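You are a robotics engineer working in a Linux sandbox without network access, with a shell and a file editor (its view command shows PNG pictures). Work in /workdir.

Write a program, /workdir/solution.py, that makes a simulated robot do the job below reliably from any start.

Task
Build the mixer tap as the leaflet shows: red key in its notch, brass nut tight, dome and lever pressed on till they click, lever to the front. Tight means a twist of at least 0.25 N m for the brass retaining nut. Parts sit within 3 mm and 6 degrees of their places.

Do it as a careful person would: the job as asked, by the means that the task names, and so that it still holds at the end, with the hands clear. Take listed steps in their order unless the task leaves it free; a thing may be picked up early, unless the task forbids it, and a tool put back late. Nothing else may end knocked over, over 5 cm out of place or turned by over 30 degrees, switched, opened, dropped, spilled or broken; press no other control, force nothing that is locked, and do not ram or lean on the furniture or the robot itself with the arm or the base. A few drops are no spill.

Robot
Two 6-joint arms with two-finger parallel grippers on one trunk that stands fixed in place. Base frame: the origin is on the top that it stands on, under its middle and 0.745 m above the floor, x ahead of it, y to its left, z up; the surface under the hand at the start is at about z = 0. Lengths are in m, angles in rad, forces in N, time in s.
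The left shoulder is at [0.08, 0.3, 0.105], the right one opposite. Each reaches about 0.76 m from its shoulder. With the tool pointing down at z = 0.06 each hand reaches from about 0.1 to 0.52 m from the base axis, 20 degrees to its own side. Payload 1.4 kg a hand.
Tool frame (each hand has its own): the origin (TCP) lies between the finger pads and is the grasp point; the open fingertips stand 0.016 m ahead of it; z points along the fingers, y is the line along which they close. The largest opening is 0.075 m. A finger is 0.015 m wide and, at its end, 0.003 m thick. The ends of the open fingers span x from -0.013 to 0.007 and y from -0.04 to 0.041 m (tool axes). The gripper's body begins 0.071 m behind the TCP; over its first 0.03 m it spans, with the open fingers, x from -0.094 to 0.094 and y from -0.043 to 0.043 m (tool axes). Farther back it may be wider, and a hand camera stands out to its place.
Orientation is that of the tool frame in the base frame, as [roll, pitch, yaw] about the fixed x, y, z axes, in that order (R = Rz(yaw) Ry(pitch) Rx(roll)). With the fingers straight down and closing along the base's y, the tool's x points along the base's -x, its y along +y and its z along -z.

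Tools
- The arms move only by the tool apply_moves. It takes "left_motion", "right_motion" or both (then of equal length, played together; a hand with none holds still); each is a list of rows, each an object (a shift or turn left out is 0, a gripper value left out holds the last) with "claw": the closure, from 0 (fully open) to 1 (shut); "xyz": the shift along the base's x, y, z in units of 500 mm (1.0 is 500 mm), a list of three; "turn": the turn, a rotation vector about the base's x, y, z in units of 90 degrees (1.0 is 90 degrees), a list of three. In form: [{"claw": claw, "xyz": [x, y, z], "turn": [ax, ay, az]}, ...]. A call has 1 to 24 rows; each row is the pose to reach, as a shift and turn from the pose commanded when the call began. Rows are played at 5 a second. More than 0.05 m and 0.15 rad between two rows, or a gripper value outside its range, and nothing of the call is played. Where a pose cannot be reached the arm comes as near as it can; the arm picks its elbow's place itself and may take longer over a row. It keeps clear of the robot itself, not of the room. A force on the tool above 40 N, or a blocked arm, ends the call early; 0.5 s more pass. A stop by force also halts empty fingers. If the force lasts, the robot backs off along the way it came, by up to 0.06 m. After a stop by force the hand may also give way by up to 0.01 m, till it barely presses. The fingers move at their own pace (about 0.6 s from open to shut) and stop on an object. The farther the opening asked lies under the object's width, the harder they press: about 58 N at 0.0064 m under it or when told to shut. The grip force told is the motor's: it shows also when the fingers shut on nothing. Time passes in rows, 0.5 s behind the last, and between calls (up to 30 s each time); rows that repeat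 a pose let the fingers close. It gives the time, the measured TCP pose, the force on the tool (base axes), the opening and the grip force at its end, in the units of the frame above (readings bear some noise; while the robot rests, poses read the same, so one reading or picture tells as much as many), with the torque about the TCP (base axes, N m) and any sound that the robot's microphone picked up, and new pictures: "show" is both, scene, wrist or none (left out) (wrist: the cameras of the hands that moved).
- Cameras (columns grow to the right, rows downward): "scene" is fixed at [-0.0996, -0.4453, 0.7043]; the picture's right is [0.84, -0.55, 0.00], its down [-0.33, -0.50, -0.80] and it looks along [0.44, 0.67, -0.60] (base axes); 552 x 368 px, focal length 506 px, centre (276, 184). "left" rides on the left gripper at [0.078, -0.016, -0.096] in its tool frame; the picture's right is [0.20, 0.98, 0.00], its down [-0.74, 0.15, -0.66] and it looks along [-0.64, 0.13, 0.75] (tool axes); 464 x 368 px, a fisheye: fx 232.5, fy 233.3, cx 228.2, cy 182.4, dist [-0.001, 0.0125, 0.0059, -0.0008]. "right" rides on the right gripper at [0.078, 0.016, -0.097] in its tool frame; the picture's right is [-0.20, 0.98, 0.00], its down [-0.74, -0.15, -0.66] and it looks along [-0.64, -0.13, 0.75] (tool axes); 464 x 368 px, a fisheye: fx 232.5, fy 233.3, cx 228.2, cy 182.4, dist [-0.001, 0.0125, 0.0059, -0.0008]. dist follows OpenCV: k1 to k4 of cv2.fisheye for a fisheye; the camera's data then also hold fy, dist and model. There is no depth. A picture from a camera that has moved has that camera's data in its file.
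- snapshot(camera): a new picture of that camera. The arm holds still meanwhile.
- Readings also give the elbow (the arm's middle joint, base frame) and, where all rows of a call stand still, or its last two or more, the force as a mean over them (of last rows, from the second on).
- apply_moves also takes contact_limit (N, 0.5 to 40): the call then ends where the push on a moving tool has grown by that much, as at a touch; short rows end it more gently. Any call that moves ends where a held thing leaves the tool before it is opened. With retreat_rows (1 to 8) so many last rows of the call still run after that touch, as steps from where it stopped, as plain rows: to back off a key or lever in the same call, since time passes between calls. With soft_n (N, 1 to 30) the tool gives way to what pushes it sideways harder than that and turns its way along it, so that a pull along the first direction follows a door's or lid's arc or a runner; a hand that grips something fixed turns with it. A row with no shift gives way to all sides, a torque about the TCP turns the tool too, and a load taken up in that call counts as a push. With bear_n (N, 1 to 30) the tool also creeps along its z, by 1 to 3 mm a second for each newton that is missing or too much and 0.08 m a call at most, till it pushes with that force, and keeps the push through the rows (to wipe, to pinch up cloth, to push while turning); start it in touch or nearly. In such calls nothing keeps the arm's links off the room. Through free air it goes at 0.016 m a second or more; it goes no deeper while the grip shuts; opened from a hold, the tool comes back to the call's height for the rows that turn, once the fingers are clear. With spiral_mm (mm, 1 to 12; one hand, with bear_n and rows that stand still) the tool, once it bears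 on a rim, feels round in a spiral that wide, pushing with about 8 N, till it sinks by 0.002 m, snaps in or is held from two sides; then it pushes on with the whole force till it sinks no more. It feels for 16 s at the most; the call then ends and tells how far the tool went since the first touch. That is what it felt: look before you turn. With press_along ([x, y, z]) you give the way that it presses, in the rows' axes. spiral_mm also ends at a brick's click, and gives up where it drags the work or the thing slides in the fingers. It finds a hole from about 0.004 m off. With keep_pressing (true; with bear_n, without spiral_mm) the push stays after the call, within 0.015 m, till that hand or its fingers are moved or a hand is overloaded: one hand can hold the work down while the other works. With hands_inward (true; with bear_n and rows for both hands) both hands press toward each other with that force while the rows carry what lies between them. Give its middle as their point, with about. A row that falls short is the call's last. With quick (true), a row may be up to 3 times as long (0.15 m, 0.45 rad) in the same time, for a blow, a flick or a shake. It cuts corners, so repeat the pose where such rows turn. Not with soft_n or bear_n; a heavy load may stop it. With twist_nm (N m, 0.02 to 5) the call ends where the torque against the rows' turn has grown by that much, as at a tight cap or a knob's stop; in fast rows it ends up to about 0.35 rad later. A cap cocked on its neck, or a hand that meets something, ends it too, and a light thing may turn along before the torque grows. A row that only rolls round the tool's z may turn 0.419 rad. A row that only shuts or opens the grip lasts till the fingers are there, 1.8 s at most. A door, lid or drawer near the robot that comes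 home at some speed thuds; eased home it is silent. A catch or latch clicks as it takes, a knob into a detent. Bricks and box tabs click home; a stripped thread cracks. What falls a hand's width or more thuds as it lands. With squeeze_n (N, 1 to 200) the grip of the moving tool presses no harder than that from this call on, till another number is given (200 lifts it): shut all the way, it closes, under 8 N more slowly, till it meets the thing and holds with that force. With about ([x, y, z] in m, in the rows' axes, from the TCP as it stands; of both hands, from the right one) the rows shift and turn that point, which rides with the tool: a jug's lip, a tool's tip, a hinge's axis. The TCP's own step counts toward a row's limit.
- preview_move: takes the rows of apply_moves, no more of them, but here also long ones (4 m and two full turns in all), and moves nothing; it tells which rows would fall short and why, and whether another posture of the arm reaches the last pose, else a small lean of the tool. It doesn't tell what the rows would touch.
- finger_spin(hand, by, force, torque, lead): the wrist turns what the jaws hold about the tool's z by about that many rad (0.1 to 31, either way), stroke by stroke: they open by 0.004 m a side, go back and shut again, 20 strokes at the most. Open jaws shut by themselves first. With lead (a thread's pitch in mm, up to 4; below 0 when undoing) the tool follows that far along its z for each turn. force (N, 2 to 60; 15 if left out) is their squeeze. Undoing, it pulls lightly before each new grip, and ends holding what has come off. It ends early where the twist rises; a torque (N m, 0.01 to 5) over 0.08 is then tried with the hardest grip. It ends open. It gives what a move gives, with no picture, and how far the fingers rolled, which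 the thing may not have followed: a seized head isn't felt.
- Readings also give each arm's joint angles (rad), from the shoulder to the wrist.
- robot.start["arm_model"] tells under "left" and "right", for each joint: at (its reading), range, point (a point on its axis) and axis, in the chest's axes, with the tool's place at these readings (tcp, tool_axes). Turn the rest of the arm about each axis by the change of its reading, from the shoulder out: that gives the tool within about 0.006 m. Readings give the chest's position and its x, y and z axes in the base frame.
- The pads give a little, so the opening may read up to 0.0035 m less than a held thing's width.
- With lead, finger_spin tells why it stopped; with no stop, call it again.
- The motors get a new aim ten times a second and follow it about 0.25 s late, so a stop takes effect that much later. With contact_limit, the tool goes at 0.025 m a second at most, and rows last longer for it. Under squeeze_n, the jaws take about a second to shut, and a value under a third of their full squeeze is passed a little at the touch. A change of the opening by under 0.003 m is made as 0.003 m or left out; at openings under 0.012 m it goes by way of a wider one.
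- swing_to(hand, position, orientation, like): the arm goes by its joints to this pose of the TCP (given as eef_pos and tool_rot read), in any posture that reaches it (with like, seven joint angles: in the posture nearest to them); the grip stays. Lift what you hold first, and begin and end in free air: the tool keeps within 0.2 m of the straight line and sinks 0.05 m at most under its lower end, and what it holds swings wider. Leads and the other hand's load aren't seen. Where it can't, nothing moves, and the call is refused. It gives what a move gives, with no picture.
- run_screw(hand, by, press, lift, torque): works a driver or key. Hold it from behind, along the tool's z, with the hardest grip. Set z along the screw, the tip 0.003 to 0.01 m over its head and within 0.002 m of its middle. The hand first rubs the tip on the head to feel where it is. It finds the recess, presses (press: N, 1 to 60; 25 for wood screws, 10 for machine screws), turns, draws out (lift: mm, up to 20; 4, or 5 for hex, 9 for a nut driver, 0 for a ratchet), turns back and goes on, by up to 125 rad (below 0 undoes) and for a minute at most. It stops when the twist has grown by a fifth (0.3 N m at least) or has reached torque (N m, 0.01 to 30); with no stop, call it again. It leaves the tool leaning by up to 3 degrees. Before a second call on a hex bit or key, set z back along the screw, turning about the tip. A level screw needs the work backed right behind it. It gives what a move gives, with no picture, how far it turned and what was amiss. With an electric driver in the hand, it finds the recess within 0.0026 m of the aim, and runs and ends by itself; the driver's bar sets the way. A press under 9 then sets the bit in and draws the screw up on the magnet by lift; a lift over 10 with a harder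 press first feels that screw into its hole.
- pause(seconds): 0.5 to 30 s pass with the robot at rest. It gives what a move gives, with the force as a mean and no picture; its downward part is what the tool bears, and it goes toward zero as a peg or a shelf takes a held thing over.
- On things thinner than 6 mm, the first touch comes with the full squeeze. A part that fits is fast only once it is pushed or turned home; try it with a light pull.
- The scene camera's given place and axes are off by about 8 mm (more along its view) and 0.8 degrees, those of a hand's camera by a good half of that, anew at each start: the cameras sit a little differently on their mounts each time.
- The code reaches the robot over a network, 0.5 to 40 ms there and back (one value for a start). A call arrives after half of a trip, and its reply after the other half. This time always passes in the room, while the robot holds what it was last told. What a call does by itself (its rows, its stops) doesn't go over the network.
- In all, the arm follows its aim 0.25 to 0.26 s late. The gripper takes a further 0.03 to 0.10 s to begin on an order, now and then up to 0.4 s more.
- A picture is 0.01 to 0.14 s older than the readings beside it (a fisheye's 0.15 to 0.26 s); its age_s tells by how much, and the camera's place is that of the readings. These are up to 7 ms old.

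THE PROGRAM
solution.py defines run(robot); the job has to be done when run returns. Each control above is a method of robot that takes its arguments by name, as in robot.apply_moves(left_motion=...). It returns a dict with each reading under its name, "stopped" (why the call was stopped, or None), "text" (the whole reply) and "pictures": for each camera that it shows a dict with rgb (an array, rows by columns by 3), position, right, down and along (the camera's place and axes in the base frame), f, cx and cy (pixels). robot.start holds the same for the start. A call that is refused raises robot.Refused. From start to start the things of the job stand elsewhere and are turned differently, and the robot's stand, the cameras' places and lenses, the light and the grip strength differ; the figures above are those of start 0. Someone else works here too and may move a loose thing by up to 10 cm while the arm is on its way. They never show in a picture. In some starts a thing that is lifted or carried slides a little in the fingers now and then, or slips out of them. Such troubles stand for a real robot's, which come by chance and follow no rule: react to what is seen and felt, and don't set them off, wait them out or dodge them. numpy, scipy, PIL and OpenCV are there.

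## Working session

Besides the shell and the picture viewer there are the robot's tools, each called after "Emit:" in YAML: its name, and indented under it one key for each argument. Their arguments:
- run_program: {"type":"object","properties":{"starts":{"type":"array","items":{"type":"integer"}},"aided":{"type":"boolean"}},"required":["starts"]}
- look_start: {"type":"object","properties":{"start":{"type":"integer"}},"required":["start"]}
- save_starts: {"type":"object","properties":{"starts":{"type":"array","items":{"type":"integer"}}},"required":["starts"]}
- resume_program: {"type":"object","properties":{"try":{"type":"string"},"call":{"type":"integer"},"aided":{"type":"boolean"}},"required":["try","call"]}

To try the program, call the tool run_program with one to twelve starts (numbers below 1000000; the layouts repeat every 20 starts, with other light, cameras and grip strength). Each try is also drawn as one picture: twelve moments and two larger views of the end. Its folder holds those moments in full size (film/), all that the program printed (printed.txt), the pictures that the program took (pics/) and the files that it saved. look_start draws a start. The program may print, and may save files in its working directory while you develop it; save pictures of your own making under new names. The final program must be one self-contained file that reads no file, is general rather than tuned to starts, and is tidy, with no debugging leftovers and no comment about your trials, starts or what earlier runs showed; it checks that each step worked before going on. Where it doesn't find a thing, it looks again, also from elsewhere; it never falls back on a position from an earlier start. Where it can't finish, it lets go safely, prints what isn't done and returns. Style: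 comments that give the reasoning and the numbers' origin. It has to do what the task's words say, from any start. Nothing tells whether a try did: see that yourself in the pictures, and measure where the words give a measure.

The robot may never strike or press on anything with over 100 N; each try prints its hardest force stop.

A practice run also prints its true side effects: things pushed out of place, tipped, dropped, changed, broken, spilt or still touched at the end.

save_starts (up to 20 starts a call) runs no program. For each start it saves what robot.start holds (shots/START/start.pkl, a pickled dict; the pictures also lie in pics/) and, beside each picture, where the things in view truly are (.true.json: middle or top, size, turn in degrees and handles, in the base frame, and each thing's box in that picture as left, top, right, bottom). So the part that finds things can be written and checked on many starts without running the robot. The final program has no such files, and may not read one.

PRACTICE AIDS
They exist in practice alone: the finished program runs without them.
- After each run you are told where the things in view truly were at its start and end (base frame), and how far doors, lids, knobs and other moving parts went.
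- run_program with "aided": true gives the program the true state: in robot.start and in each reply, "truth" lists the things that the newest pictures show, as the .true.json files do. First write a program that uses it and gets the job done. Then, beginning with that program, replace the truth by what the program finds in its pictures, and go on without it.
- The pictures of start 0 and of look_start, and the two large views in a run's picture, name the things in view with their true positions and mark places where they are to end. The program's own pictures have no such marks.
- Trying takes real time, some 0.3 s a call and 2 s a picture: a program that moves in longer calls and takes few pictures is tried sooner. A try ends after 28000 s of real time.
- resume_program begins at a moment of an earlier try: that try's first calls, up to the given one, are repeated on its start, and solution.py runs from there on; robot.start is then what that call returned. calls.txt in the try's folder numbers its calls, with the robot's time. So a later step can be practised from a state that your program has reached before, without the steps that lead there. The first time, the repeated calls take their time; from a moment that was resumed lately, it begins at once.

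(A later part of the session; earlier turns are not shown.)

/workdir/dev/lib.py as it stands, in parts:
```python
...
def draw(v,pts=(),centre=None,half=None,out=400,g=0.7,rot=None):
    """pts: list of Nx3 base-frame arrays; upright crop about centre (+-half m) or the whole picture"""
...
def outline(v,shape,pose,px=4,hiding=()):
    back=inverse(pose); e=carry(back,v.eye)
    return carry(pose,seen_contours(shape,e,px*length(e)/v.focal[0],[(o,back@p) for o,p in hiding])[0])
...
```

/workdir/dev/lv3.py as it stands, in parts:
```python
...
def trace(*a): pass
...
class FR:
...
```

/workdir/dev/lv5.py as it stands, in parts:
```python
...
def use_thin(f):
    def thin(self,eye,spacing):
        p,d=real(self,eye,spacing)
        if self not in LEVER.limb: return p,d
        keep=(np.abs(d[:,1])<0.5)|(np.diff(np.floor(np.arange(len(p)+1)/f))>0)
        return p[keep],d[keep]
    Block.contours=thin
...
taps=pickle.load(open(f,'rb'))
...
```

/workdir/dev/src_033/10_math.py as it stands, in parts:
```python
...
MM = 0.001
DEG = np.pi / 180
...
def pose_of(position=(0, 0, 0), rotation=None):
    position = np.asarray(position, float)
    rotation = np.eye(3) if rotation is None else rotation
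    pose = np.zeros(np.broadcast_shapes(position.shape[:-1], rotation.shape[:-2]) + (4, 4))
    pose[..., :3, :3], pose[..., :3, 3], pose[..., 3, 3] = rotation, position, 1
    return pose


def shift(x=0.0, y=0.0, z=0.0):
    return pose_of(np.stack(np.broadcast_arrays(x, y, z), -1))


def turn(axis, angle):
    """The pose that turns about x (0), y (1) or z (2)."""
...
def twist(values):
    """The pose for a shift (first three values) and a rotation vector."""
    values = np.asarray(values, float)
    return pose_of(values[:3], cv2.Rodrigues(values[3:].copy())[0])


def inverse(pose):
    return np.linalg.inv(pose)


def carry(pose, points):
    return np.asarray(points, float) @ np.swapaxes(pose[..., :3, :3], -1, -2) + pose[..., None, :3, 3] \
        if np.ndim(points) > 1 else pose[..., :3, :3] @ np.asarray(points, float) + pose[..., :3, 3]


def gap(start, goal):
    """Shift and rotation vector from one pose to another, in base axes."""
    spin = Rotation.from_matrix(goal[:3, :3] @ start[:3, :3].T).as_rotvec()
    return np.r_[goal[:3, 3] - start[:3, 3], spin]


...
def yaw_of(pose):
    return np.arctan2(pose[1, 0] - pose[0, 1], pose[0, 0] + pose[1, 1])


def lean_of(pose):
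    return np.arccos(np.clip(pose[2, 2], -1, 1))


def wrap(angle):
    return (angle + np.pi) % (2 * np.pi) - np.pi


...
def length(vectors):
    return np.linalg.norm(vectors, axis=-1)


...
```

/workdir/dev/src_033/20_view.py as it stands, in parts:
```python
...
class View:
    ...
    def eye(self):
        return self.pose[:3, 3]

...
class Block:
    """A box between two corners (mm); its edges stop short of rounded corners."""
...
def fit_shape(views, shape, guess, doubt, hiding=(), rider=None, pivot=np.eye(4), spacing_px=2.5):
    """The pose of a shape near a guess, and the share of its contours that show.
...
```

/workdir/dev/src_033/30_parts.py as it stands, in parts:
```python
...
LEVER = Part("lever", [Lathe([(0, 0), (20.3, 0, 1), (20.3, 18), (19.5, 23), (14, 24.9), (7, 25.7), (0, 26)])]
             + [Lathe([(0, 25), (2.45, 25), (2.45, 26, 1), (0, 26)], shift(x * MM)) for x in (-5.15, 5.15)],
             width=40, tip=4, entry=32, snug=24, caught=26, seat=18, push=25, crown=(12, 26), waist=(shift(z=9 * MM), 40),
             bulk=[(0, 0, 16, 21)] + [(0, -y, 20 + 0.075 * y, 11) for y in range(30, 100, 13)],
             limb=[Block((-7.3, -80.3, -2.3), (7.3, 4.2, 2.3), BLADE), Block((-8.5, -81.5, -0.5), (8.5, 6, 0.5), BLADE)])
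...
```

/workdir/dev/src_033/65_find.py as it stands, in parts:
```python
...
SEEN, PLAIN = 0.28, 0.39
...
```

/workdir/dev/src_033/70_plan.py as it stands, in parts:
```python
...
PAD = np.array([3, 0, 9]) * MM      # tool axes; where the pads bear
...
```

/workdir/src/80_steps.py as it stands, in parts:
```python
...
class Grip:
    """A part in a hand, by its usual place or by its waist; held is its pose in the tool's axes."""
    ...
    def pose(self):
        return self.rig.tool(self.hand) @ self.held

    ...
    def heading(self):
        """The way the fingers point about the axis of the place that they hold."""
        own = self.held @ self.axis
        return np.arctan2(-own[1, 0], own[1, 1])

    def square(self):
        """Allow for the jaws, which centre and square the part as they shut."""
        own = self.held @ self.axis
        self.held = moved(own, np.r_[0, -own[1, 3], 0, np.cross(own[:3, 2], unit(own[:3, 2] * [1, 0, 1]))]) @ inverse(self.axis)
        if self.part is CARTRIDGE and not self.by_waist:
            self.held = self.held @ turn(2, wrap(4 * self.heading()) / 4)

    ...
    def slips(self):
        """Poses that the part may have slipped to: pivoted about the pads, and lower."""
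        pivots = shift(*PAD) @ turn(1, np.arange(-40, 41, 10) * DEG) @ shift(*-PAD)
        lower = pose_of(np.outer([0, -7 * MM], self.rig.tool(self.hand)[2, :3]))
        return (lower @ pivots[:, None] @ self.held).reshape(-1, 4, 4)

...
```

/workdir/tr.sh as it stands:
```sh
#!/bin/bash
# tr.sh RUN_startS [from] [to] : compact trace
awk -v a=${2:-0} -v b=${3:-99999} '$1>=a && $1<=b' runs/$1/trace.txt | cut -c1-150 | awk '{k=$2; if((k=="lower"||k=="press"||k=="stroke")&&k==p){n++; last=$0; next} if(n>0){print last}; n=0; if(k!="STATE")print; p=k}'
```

```bash
cd /workdir; for r in 034_start46 034_start48 034_start44 031_start30 031_start22 035_start51; do echo == $r; n=$(grep -n 'STATE taken' runs/$r/trace.txt | tail -1 | cut -d: -f1); tail -n +$n runs/$r/trace.txt | grep -E ' (lower|press|!!)' | tail -13 | cut -c1-130; done; echo; ./tr.sh 035_start45 735 830 | cut -c1-130
```

```text
== 034_start46
525 lower [1.7 0.9 28.8 0.3 -0.2 0.1] [0.9 -1.4 1.1] T([0.344, 0.113, 0.189], -45.0, 1, 0.172)
526 lower [1.6 1.2 24.1 0.4 -0.4 0.1] [1 -2 0.5] T([0.345, 0.113, 0.184], -45.0, 1, 0.167)
527 lower [1.7 0.9 22.7 0.3 -0.5 0] [4.2 -2.3 1.4] T([0.345, 0.113, 0.183], -45.0, 1, 0.165)
528 press [1.6 1.2 21.9 0.1 -0.4 0.2] [1.1 -2.1 0.1] 0.00 T([0.345, 0.113, 0.182], -45.0, 1, 0.165)
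529 press [1.9 -0.1 19.9 -0.2 -0.1 0] [-0.4 1.5 -2.1] 2.50 T([0.345, 0.113, 0.18], -45.0, 1, 0.164)
530 press [1.7 0.2 17.3 -0 -0.1 -0.1] [-1.5 2.6 -1.7] 2.50 T([0.345, 0.113, 0.178], -45.0, 1, 0.161)
531 press [1.7 0.5 17.3 -0 -0.2 0] [2.5 -1.8 3.4] 2.50 T([0.345, 0.113, 0.178], -45.0, 1, 0.161)
532 press [1.9 0 16.8 -0 -0.4 -0] [1.6 -0.9 6.4] 5.00 T([0.345, 0.113, 0.178], -45.0, 1, 0.161)
533 press [2.1 -0.5 16.7 0 -0.5 0] [3.1 -0.7 10.4] 7.50 T([0.345, 0.113, 0.178], -45.0, 1, 0.161)
534 press [1.8 -0.5 16 -0.1 -0.3 -0] [2.7 -0.8 12.5] 10.00 T([0.345, 0.113, 0.177], -45.0, 1, 0.16)
535 press [1.1 -0.8 15.3 -0.2 -0 -0.1] [-0.7 1.1 12.7] 12.50 T([0.345, 0.113, 0.177], -45.0, 1, 0.16)
536 !!  snap 
536 press [1.4 0.8 14.5 0 -0.4 -0] [2.2 -1.7 18.1] 15.00 T([0.345, 0.113, 0.177], -45.0, 0, 0.161)
== 034_start48
432 lower [0.8 0 24.4 -0 -0.3 0.2] [-2.3 -0.9 -3.5] T([0.379, 0.167, 0.184], -17.0, 1, 0.168)
433 lower [0.8 -0.5 22 -0 -0.3 0.1] [2.6 0.2 0.4] T([0.378, 0.167, 0.182], -17.0, 1, 0.165)
434 press [0.7 -0.3 21.7 -0 -0.3 -0.1] [0.9 -0.5 -0.4] 0.00 T([0.378, 0.167, 0.182], -17.0, 1, 0.165)
435 press [0.7 -1.6 18 -0.1 0 -0.5] [-0.5 -0.6 -1.4] 2.50 T([0.378, 0.167, 0.178], -18.0, 1, 0.161)
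436 press [0.9 -0.5 17.8 -0.2 0.2 -0] [1.1 0.1 0.6] 2.50 T([0.379, 0.167, 0.178], -17.0, 1, 0.161)
437 press [0.8 -0.1 17.4 -0.1 -0.3 0.1] [2.3 -0.7 5.6] 5.00 T([0.378, 0.167, 0.178], -17.0, 1, 0.161)
438 press [0.9 0.1 17.1 -0.1 -0.6 0.1] [-2.6 -1.8 4.3] 7.50 T([0.378, 0.167, 0.178], -17.0, 1, 0.161)
439 press [1 -0.1 17.1 -0.1 -0.5 0.1] [3 -2 11.4] 10.00 T([0.378, 0.167, 0.178], -17.0, 1, 0.161)
440 press [0.4 -1.2 16.6 -0.3 -0.1 0.2] [-1.3 -1.5 12] 12.50 T([0.379, 0.167, 0.178], -17.0, 1, 0.161)
441 !!  snap 
441 press [1 -1 16.1 -0.4 0.1 0.2] [0 -0.5 16] 15.00 T([0.379, 0.167, 0.177], -17.0, 0, 0.162)
453 !!  pop 
455 !!  snap 
== 034_start44
497 lower [-1.4 -0.7 26.1 -0.1 0.3 -0.1] [-1.9 0.6 -4.7] T([0.278, -0.168, 0.189], 129.0, 3, 0.17)
498 lower [-0.9 -0.2 22.4 0.1 0.2 -0.1] [-0.1 -0.6 0.3] T([0.278, -0.169, 0.185], 128.0, 2, 0.167)
499 press [-0.4 -0.2 22.4 0.1 0.3 -0] [0.2 -0.4 -0.2] 0.00 T([0.278, -0.169, 0.185], 128.0, 3, 0.167)
500 press [-0.5 -0.5 18.6 -0.1 0.1 0.1] [2.4 0.8 1.3] 2.50 T([0.278, -0.169, 0.181], 129.0, 3, 0.163)
501 press [-0.1 -0.4 17.7 0.1 -0 -0.1] [1.1 -1.6 -2] 2.50 T([0.278, -0.169, 0.18], 128.0, 2, 0.162)
502 press [-0.2 -0.4 17.5 -0.3 0 -0] [2.2 1.8 6.7] 5.00 T([0.278, -0.169, 0.18], 128.0, 3, 0.162)
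503 press [-0.1 -0.5 17.3 -0.4 0 -0.1] [2.3 0.4 8.9] 7.50 T([0.278, -0.169, 0.18], 128.0, 3, 0.162)
504 press [0.5 -0.8 16.3 -0.2 -0.1 -0.1] [0.7 0.1 9.6] 10.00 T([0.278, -0.169, 0.179], 128.0, 3, 0.161)
505 press [0.4 -0.8 15.6 -0.3 -0 -0.1] [2.3 -0.2 15.3] 12.50 T([0.278, -0.169, 0.179], 128.0, 3, 0.161)
506 !!  snap 
506 press [0.3 -0.2 13.2 0.3 -0.2 0] [1.6 -0.7 16.7] 15.00 T([0.278, -0.169, 0.178], 128.0, 2, 0.161)
549 !!  pop 
550 !!  snap 
== 031_start30
406 lower [-0.4 -0.2 29.6 -0 0 -0.2] [1.6 1.3 0.4] T([0.334, -0.021, 0.189], 166.0, 1, 0.171)
407 lower [-0.6 -0.2 26.5 0.1 0 0.1] [1.4 1.5 0.6] T([0.334, -0.021, 0.185], 166.0, 2, 0.168)
408 lower [-0.2 -0.3 23.8 -0.1 0 0.2] [1.8 2.5 1.1] T([0.334, -0.021, 0.183], 166.0, 1, 0.166)
410 press [-0.3 -0.2 23 -0.2 0.2 0.2] [1.5 1.6 0] 0.00 T([0.334, -0.021, 0.182], 166.0, 1, 0.165)
411 press [-0 -0.6 19 -0 0 0.1] [3.6 1.9 1.6] 2.50 T([0.334, -0.021, 0.178], 166.0, 1, 0.161)
412 press [-0.4 -0.3 18.7 -0.2 0.1 -0.1] [1.7 1.1 2.6] 2.50 T([0.334, -0.021, 0.178], 166.0, 1, 0.161)
413 press [-0.3 -0.4 18.4 -0.1 0.1 -0] [0.9 1.3 2.7] 5.00 T([0.334, -0.021, 0.178], 166.0, 1, 0.161)
414 press [-0.4 -0.5 18 -0.2 -0 -0.1] [0.7 1.1 6.6] 7.50 T([0.334, -0.021, 0.177], 166.0, 1, 0.16)
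415 press [0.7 -1.1 17.7 -0.2 0 0.1] [1.4 0.6 10.2] 10.00 T([0.334, -0.021, 0.177], 166.0, 1, 0.16)
416 press [0.1 -0.4 17.5 -0.1 0 -0] [-0.7 0.7 11.2] 12.50 T([0.334, -0.021, 0.177], 166.0, 1, 0.16)
417 press [-0.3 0.4 16.8 -0.3 0.2 -0.2] [-1.8 -0.7 14.7] 15.00 T([0.334, -0.022, 0.177], 166.0, 1, 0.161)
418 !!  snap 
418 press [1.4 -0.9 15.6 -0 0.1 0] [-1.1 -2.3 17.2] 17.50 T([0.335, -0.021, 0.177], 166.0, 0, 0.161)
== 031_start22
428 lower [0.1 0.2 32.6 0 0.2 0] [-0.1 -1 -0.2] T([0.277, 0.089, 0.19], 3.0, 3, 0.172)
429 lower [0.4 -1.5 30.1 -0.2 -0.1 -0.1] [2.6 -1.9 3.1] T([0.278, 0.088, 0.188], 3.0, 2, 0.17)
430 lower [1 -0.7 26.8 -0.2 -0.2 0.2] [0.8 -1.1 -0.2] T([0.278, 0.088, 0.185], 3.0, 2, 0.166)
431 lower [0.8 -0.9 24.9 -0.1 -0.4 -0] [0.5 -0.2 -0.5] T([0.278, 0.088, 0.183], 3.0, 2, 0.164)
432 lower [0.8 -0.7 22.6 -0.2 -0.2 0.1] [0.5 -1 0.3] T([0.278, 0.088, 0.18], 3.0, 2, 0.162)
434 press [0.6 -0.5 21 -0.1 -0.2 -0.1] [1.1 -0.9 0.7] 0.00 T([0.278, 0.088, 0.179], 3.0, 2, 0.16)
435 press [0.6 -0.7 19.5 -0.2 -0.3 -0.1] [-2.2 1.6 -3.5] 0.00 T([0.278, 0.088, 0.177], 3.0, 2, 0.159)
436 press [0.9 -0.4 19.4 -0.4 -0.6 0] [0.9 -1.9 2] 0.00 T([0.278, 0.088, 0.177], 3.0, 2, 0.159)
437 press [0.6 -0.6 18.5 -0.4 0.2 0] [0.9 -0.1 3.5] 2.50 T([0.278, 0.088, 0.177], 3.0, 2, 0.159)
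438 press [0.5 -0.7 18.3 -0.5 0.3 0.1] [3.1 -2.6 8.4] 5.00 T([0.278, 0.088, 0.177], 3.0, 2, 0.159)
439 press [-0.8 -1.1 17.8 -0.4 -0.2 0.1] [0.8 1.9 7.7] 7.50 T([0.278, 0.088, 0.177], 3.0, 2, 0.159)
440 !!  snap 
440 press [-0.5 -0.6 16.1 -0.3 0.1 0.1] [0.6 0.7 11.5] 10.00 T([0.278, 0.088, 0.176], 3.0, 2, 0.159)
== 035_start51
630 lower [-0.2 0.4 29.7 0.4 -0.1 0.1] [2.4 0.2 0.4] T([0.364, 0.168, 0.191], -88.0, 2, 0.174)
631 lower [-0.6 0.6 25.1 0.1 -0.1 0.1] [-3.4 0.6 -5.1] T([0.364, 0.169, 0.187], -88.0, 2, 0.169)
632 lower [-0.5 0.5 22.3 0 0.2 -0.1] [1.1 -0.6 0.5] T([0.364, 0.169, 0.184], -89.0, 2, 0.166)
633 press [-0 0.4 21.3 -0.1 0 -0.1] [-0.8 -0.6 -1.5] 0.00 T([0.365, 0.169, 0.183], -88.0, 2, 0.165)
634 press [0.1 0.2 19.3 -0.1 0.1 -0.1] [7.1 -2 3.5] 0.00 T([0.365, 0.169, 0.18], -88.0, 2, 0.162)
635 press [0.1 0.2 18.7 0.4 -0.1 -0] [2.3 -0.7 2.2] 0.00 T([0.364, 0.169, 0.18], -88.0, 2, 0.163)
636 press [-0.4 0.4 18.4 0.2 -0.2 -0] [0 -0.4 2.3] 2.50 T([0.364, 0.169, 0.18], -88.0, 2, 0.162)
637 press [0.3 -0.1 17.7 0.1 0.1 0.1] [-2.8 2.8 0.9] 5.00 T([0.364, 0.169, 0.18], -88.0, 2, 0.162)
638 press [0.4 -0.1 17.6 0 -0.1 -0] [1.3 -0.6 10.1] 7.50 T([0.364, 0.169, 0.179], -88.0, 2, 0.162)
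639 press [-0.3 0 17.2 -0.2 0.1 0] [-6.1 2 7.1] 10.00 T([0.365, 0.169, 0.179], -88.0, 2, 0.162)
640 press [0.3 0.2 17 0.4 0 -0.1] [1.7 -0.3 16.8] 12.50 T([0.365, 0.169, 0.179], -88.0, 1, 0.162)
641 !!  snap 
641 press [-0.5 0.2 16 0.2 -0.1 0.1] [-0.9 0.9 16.1] 15.00 T([0.364, 0.169, 0.178], -88.0, 1, 0.161)

737 lower [-0 0.4 29.6 -0.1 0.2 0.1] [1.8 2.6 0.6] T([0.32, 0.045, 0.191], -6.0, 2, 0.174)
739 lower [0.5 0.7 28.5 0.5 -0.2 -0.1] [1.4 2.3 0.1] T([0.321, 0.046, 0.19], -6.0, 2, 0.173)
740 held [0 -0 0 -0.1 -0.2 -0.1] 0.46 T([0.321, 0.046, 0.19], -6.0, 2, 0.173)
741 dab [-0.9 -1.7 31 0.3 -0.3 -0.1] [2 2.5 1.1] [-0.25 -0.75] T([0.319, 0.043, 0.192], -6.0, 2, 0.176)
742 dab [-0.1 1.4 28.4 -0.4 0.2 0] [0.8 0.6 0.9] [-0.25 -0.25] T([0.321, 0.046, 0.19], -6.0, 2, 0.173)
743 dab [1.3 0 28.8 0.2 -0.1 -0.1] [-3.5 -3.1 -3.1] [0 -0.5] T([0.32, 0.045, 0.19], -6.0, 2, 0.173)
744 dab [-1.6 -2.1 31 -0 -0.1 0.1] [3.1 3.1 1.1] [-0.5 -0.25] T([0.318, 0.042, 0.192], -6.0, 2, 0.176)
745 dab [0.1 1.2 28.5 -0.1 0 0.1] [1.8 1.6 1.9] [-0.5 -0.25] T([0.321, 0.046, 0.189], -6.0, 2, 0.173)
746 dab [-0.8 -2.7 30.8 -0.1 0 0.1] [1.5 2.5 3] [-0.25 -0.5] T([0.319, 0.042, 0.192], -6.0, 3, 0.175)
747 dab [0.6 1 25.9 -0.4 0.2 0.2] [1.4 2.8 1.1] [-0.25 -0.5] T([0.321, 0.046, 0.187], -6.0, 3, 0.17)
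748 lower [-0.5 0.4 24.2 0.1 -0.1 0.1] [5.9 7.3 4.2] T([0.321, 0.046, 0.184], -6.0, 3, 0.167)
749 lower [0.6 -0.3 23.5 0.2 -0.2 0] [2.9 3.4 0.9] T([0.321, 0.046, 0.184], -6.0, 3, 0.166)
750 press [0.2 0 23.4 0.3 -0.2 -0.1] [1.2 1.6 -0.2] 0.00 T([0.321, 0.046, 0.184], -6.0, 3, 0.166)
760 press [0.8 0.1 14 0.3 0.1 -0.1] [-1.6 -2.3 25.3] 20.00 T([0.321, 0.046, 0.181], -6.0, 2, 0.165)
761 !!  snap 
761 press [-0.7 -0 8.6 -0.7 0.8 -0.3] [-0.4 -4.9 20.5] 20.00 T([0.322, 0.046, 0.178], -6.0, 2, 0.161)
765 see tap [0.7 0.4 -0.9 -0 -0 0] 0.37
765 on tap lever [-0.2 -0.3 17.6 -0 -0.5 -2.2] 0.58 [-0.1 0.4 17.2 0.9 0.3 -1.9] 0.59 T([0.322, 0.046, 0.177], -6.0, 0, 0.162)
768 see tap [0 1.4 -2.6 0.1 -0.4 -0.4] 0.56
768 spout yaw 0.84 0.65
```

```bash
cd /workdir; cat > dev/lv10.py <<'EOF'
exec(open('/workdir/dev/lv5.py').read())
use_thin(6); ims=[]
for e in D:
    if e['run']==sys.argv[1] and int(sys.argv[2])<=e['i']<=int(sys.argv[3]):
        v=mk(e); T=e['true']; c=(T@shift(0,-.045,.02))[:3,3]
        P,s=fit_shape([v],LEVER.shape,T,[2*MM]*3+[2*DEG,.5*DEG,2*DEG])
        print(e['i'],e['kind'],mm(gap(np.eye(4),inverse(T)@P)),round(s,2),(carry(inverse(T),v.eye)/MM).round())
        ims+=[draw(v,[],c,0.045,out=400),draw(v,[outline(v,LEVER.shape,T,2.5)],c,0.045,out=400),draw(v,[outline(v,LEVER.shape,P,2.5)],c,0.045,out=400)]
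cv2.imwrite('/workdir/viz/lv2.png',np.vstack([np.hstack(ims[k::3]) for k in range(3)]))
EOF
OMP_NUM_THREADS=1 python3 dev/lv10.py 035_start45 711 727; ./tr.sh 035_start45 705 736
```

```text
711 loose [-0.1  3.1  0.4  1.   0.1  1. ] 0.48 [ -48. -104.  105.]
717 loose [0.4 2.1 1.  0.6 0.1 1.5] 0.44 [ -43. -104.   73.]
720 loose [-0.4  2.5  0.7  0.3  0.1  0.7] 0.41 [ -44. -109.   54.]
725 held [0.1 2.6 1.2 0.7 0.2 2.6] 0.34 [ -42. -105.   54.]
727 held [ 0.6  2.3  1.8 -0.8  0.   1.2] 0.41 [ -42. -105.   53.]
705 lower [-0.5 2.9 0.8 0.8 -0.1 0.1] [2.5 -1.4 1.7] T([0.327, -0.303, 0.025], -89.0, 1, 0.009)
708 plan lever right 4.36 36.00 True False
711 see lever [-0.7 -3.9 -1.1 0 0 1.3] 0.53 T([0.327, -0.302, 0.025], -89.0, 0, 0.009)
717 see lever [-2.2 0.8 1.6 0 0 0.4] 0.41 T([0.327, -0.302, 0.025], -89.0, 0, 0.009)
720 see lever [1.3 -2 -1.1 0 0 -0.7] 0.39 T([0.327, -0.302, 0.025], -89.0, 0, 0.009)
725 held [1.1 -0.4 -2 -0.7 -0.8 0] 0.33 T([0.322, -0.303, 0.071], -90.0, 1, 0.055)
727 held [-0 -0.3 0.5 -1.1 -0 -0.2] 0.45 T([0.325, 0.039, 0.218], -5.0, 1, 0.202)
727 see tap [-1 1.2 -0.5 -0.1 -0 -0.3] 0.64
730 held [-0.1 -0.1 0.1 -0.4 -0.3 -0.2] 0.46 T([0.322, 0.043, 0.204], -6.0, 2, 0.187)
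730 see tap [-0.6 0.5 0 -0.1 -0 0.2] 0.59
733 held [0.3 -0.1 -0.3 -0.2 -0.2 -0.2] 0.47 T([0.32, 0.044, 0.199], -6.0, 2, 0.183)
733 see tap [0.4 -0.3 0 -0.1 0.1 0] 0.63
```

View /workdir/viz/lv2.png

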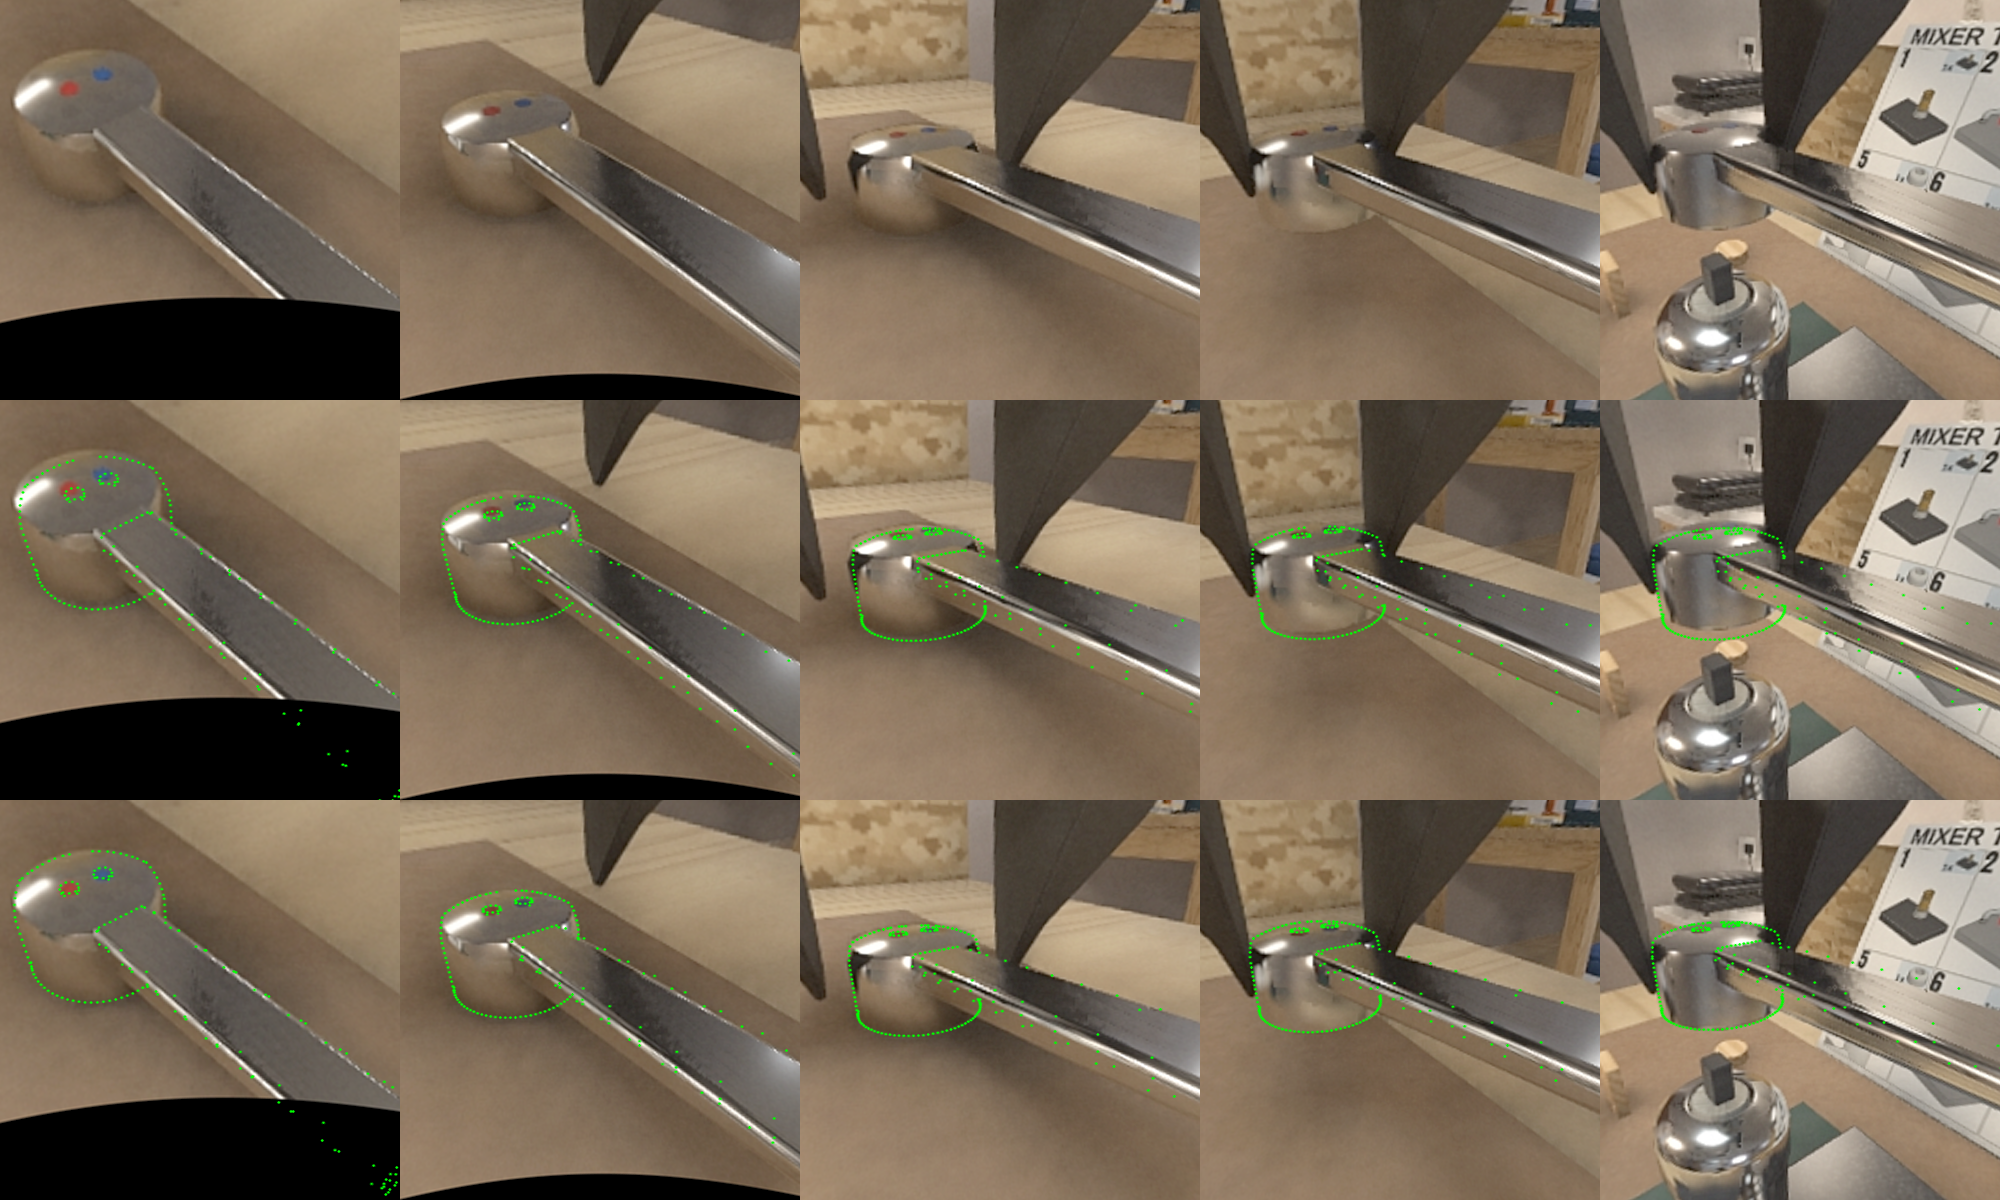

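```bash
cd /workdir; cp -r src dev/src_035; cat > dev/lv11.py <<'EOF'
exec(open('/workdir/dev/lv5.py').read())
class Sparse(Block):
    def contours(self,eye,spacing):
        p,d=Block.contours(self,eye,spacing)
        keep=(np.abs(d[:,1])<0.5)|(np.diff(np.floor(np.arange(len(p)+1)/6))>0)
        return p[keep],d[keep]
G=LEVER.core+[copy.copy(s) for s in LEVER.limb]
for s in G[-2:]: s.__class__=Sparse
def see(self,view,mode,slide):
    part,before=self.part,self.held
    pivot=self.axis@shift(z=carry(inverse(before@self.axis),PAD)[2])@turn(2,self.heading())
    doubt=[slide*MM,.3*MM,slide*MM,.4*DEG,5*DEG,.4*DEG]
    shape=G if mode=='gauge' else part.shape
    fit=lambda g,shape=shape: fit_shape([view],shape,g,doubt,(),lambda v:v.tool,pivot)
    held,support=fit(before)
    if support<.5:
        sl=max(map(fit,self.slips()),key=support_of)
        held,support=sl if sl[1]>max(support+.12,PLAIN+.03) else (held,support)
    if mode=='both':
        a,b=fit(before,G),fit(held,G); held=(b if b[1]>a[1]+.04 else a)[0]
    self.held,change=held,gap(before@pivot,held@pivot)
    return length(change[:3])>3*MM or length(change[3:])>3.5*DEG,support
def run(mode,slide):
    rng=np.random.default_rng(1); X=[]; alarms=looks=0; rec=[]
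    for s in seqs:
        P=s[0]['true']@twist(rng.normal(size=6)*[1.5*MM,1.5*MM,1*MM,0,0,1.5*DEG]); vs=[]
        for e,doubt in zip(s,(4*MM,2*MM,1.5*MM)):
            vs.append(e['v']); P,sup=fit_shape(vs[-2:],LEVER.shape if mode=='old' else G,P,[doubt,doubt,.7*doubt,0,0,2.5*DEG])
        rig=FR(); rig.t=s[2]['v'].tool; g=Grip(rig,None,LEVER,inverse(rig.t)@P); g.square()
        for k,e in enumerate(s[3:]):
            rig.t=e['v'].tool; al,sup=see(g,e['v'],mode,slide)
            if k>=2: alarms+=al; looks+=1
        T=taps[e['run'],e['i']][0]; te=inverse(e['tap'])@T; mid=shift(0,-.0405,.0158)
        def err(): return gap(np.eye(4),inverse(e['true']@mid)@g.pose()@mid)[:3]-te[:3,3]
        X.append(np.r_[err(),lean_of(g.pose())-e['tilt']*DEG,0,wrap(yaw_of(g.pose())-yaw_of(e['true'])-yaw_of(te)),sup])
        # as if it had slipped since the last look
        good=g.held; a=rng.uniform(-30,30)*DEG; dz=rng.uniform(0,7*MM)
        g.held=shift(*PAD)@turn(1,a)@shift(*-PAD)@pose_of(dz*rig.t[2,:3])@good
        al,sup=see(g,e['v'],mode,slide); d=gap(good,g.held)
        rec.append((length(d[:3])<4*MM and length(d[3:])<5*DEG, sup<SEEN))
    X=np.array(X); rec=np.array(rec)
    print(mode,slide,'rms',mm(np.sqrt((X**2).mean(0))[:6]),'80%',mm(np.percentile(np.abs(X),80,axis=0)[:6]),'max',mm(np.abs(X).max(0)[:6]),'sup',np.percentile(X[:,6],[0,10,50]).round(2),'alarms',alarms,'of',looks,'slips recovered',rec[:,0].sum(),'unknown',(rec[:,1]&~rec[:,0]).sum(),'of',len(rec),flush=True)
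for a in sys.argv[1:]: m,s=a.split(':'); run(m,float(s))
EOF
export OMP_NUM_THREADS=1; (python3 dev/lv11.py gauge:2.5 gauge:1.5 gauge:2 > viz/a.txt 2>&1 & python3 dev/lv11.py both:2 old:1.5 > viz/b.txt 2>&1; wait); cat viz/a.txt viz/b.txt
```

```text
Still running in the background as job /tmp/bash_jobs.1000/7ead9caddfac (pid 11521).
```

```bash
cd /workdir; cat /tmp/bash_jobs.1000/7ead9caddfac/rc; cat viz/a.txt viz/b.txt; ps aux | grep lv11 | head
```

```text
0
gauge 2.5 rms [1.2 1.6 1.  1.3 0.  1.4] 80% [1.6 1.9 1.4 1.7 0.  1.1] max [2.5 4.4 1.9 3.2 0.  5.3] sup [0.36 0.4  0.49] alarms 1 of 72 slips recovered 32 unknown 2 of 36
gauge 1.5 rms [1.2 2.6 5.7 5.5 0.  1.4] 80% [1.6 3.  1.5 1.8 0.  1.2] max [ 2.5  8.4 33.2 31.9  0.   5.5] sup [0.36 0.41 0.48] alarms 0 of 72 slips recovered 30 unknown 3 of 36
gauge 2.0 rms [1.2 1.7 1.  1.3 0.  1.4] 80% [1.3 2.4 1.4 1.6 0.  1.1] max [2.5 4.3 1.9 3.1 0.  5.3] sup [0.34 0.4  0.49] alarms 0 of 72 slips recovered 31 unknown 4 of 36
both 2.0 rms [1.3 1.8 1.  1.2 0.  1.4] 80% [1.6 2.2 1.3 1.6 0.  1.1] max [3.3 4.5 1.9 3.1 0.  5.3] sup [0.37 0.44 0.54] alarms 2 of 72 slips recovered 34 unknown 1 of 36
old 1.5 rms [1.7 3.5 2.8 1.5 0.  1.3] 80% [2.2 2.8 3.1 2.  0.  1.6] max [ 4.6 13.2 11.   4.   0.   4.7] sup [0.33 0.4  0.54] alarms 1 of 72 slips recovered 31 unknown 2 of 36
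agent    11659  0.0  0.0   4320  2684 ?        S    22:25   0:00 grep lv11
```

```bash
cd /workdir; python3 - <<'EOF'
import glob,re,numpy as np
for f in sorted(glob.glob('runs/03[1245]_start*/trace.txt')):
    cur=None; seq=[]
    for l in list(open(f))+['0 end x']:
        w=l.split()
        if len(w)<3 or not w[0].isdigit(): continue
        if w[1]=='dab':
            b=[np.array(x.split(),float) for x in re.findall(r'\[([-\d. e]+)\]',l)[:3]]; seq.append(b)
            continue
        if seq and w[1]!='!!':
            lag=np.cumsum([b[2]-b[0][:2] for b in seq],0); n=np.linalg.norm(lag,axis=1)
            if len(seq)>2: print(f.split('/')[1],cur,len(seq),'z %.1f -> %.1f'%(seq[0][0][2],seq[-1][0][2]),'lag',n.round().astype(int).tolist(),'|',w[1], ' '.join(w[2:9]) if w[1]=='setback' else '')
            seq=[]
        if w[1]=='plan': cur=w[2]
EOF
```

```text
031_start21 dome 4 z 5.6 -> -1.6 lag [1, 2, 3, 3] | lower 
031_start23 cartridge 6 z 1.5 -> -6.3 lag [1, 2, 1, 1, 1, 0] | lower 
031_start24 spout 3 z 2.0 -> -5.0 lag [1, 2, 2] | lower 
031_start26 nut 7 z 0.5 -> -1.9 lag [2, 3, 6, 8, 10, 12, 14] | STATE 
031_start28 lever 6 z 28.1 -> 21.7 lag [3, 3, 5, 5, 5, 2] | STATE 
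031_start31 nut 4 z 5.4 -> 3.4 lag [1, 1, 1, 2] | lower 
031_start31 lever 3 z 30.1 -> 22.5 lag [3, 5, 3] | STATE 
032_start37 spout 5 z 0.7 -> -4.7 lag [1, 1, 2, 3, 0] | lower 
032_start38 nut 5 z 4.7 -> -0.3 lag [1, 1, 3, 5, 2] | lower 
032_start38 dome 6 z 6.4 -> -0.3 lag [0, 2, 2, 1, 1, 1] | lower 
032_start39 nut 6 z 5.6 -> 0.3 lag [2, 0, 2, 0, 3, 1] | lower 
032_start39 dome 8 z 6.1 -> 2.5 lag [2, 2, 1, 1, 2, 3, 1, 2] | lower 
032_start43 nut 3 z 6.5 -> 4.0 lag [1, 1, 1] | lower 
032_start43 dome 5 z 3.5 -> -4.6 lag [1, 0, 1, 2, 2] | lower 
034_start44 nut 4 z 7.1 -> 1.2 lag [1, 2, 1, 2] | lower 
034_start47 spout 6 z -0.8 -> -5.1 lag [1, 1, 1, 1, 2, 2] | lower 
034_start47 spout 3 z -19.3 -> -21.3 lag [0, 2, 4] | lower 
034_start47 spout 3 z -38.7 -> -41.9 lag [0, 2, 3] | setback the spout hangs on an edge, 33
034_start47 lever 9 z 33.9 -> 26.7 lag [1, 1, 2, 2, 1, 1, 1, 1, 2] | lower 
035_start45 lever 35 z 29.5 -> 27.3 lag [2, 2, 3, 1, 1, 3, 1, 1, 1, 1, 2, 1, 1, 1, 2, 2, 1, 2, 1, 1, 1, 2, 1, 2, 2, 1, 2, 1, 1, 2, 2, 2, 2, 3, 1] | lower 
035_start45 lever 7 z 31.0 -> 25.9 lag [1, 1, 1, 1, 1, 1, 1] | lower 
035_start49 dome 3 z 5.5 -> 1.7 lag [1, 2, 2] | lower 
035_start49 lever 27 z 24.4 -> 21.2 lag [1, 1, 1, 1, 1, 1, 2, 3, 1, 1, 2, 5, 9, 13, 16, 19, 23, 26, 28, 31, 34, 36, 38, 40, 42, 43, 42] | STATE 
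035_start49 lever 40 z 27.1 -> 26.8 lag [1, 2, 3, 2, 2, 2, 2, 1, 1, 2, 4, 3, 2, 1, 3, 2, 4, 3, 2, 1, 2, 3, 4, 2, 1, 2, 1, 1, 2, 3, 3, 2, 1, 1, 2, 2, 3, 3, 3, 2] | setback the lever hangs on an edge, 9
035_start49 lever 40 z 26.2 -> 25.7 lag [1, 1, 1, 1, 1, 1, 2, 1, 1, 2, 2, 2, 2, 2, 3, 1, 0, 2, 1, 2, 1, 1, 1, 2, 2, 2, 2, 2, 0, 0, 1, 2, 1, 2, 3, 3, 2, 2, 2, 1] | setback the lever hangs on an edge, 8
035_start50 spout 3 z 0.3 -> -8.9 lag [1, 2, 2] | lower 
035_start51 dome 4 z 5.7 -> -0.6 lag [2, 2, 2, 3] | lower 
035_start53 lever 9 z 32.7 -> 28.8 lag [2, 1, 1, 1, 1, 1, 1, 2, 1] | lower 
```

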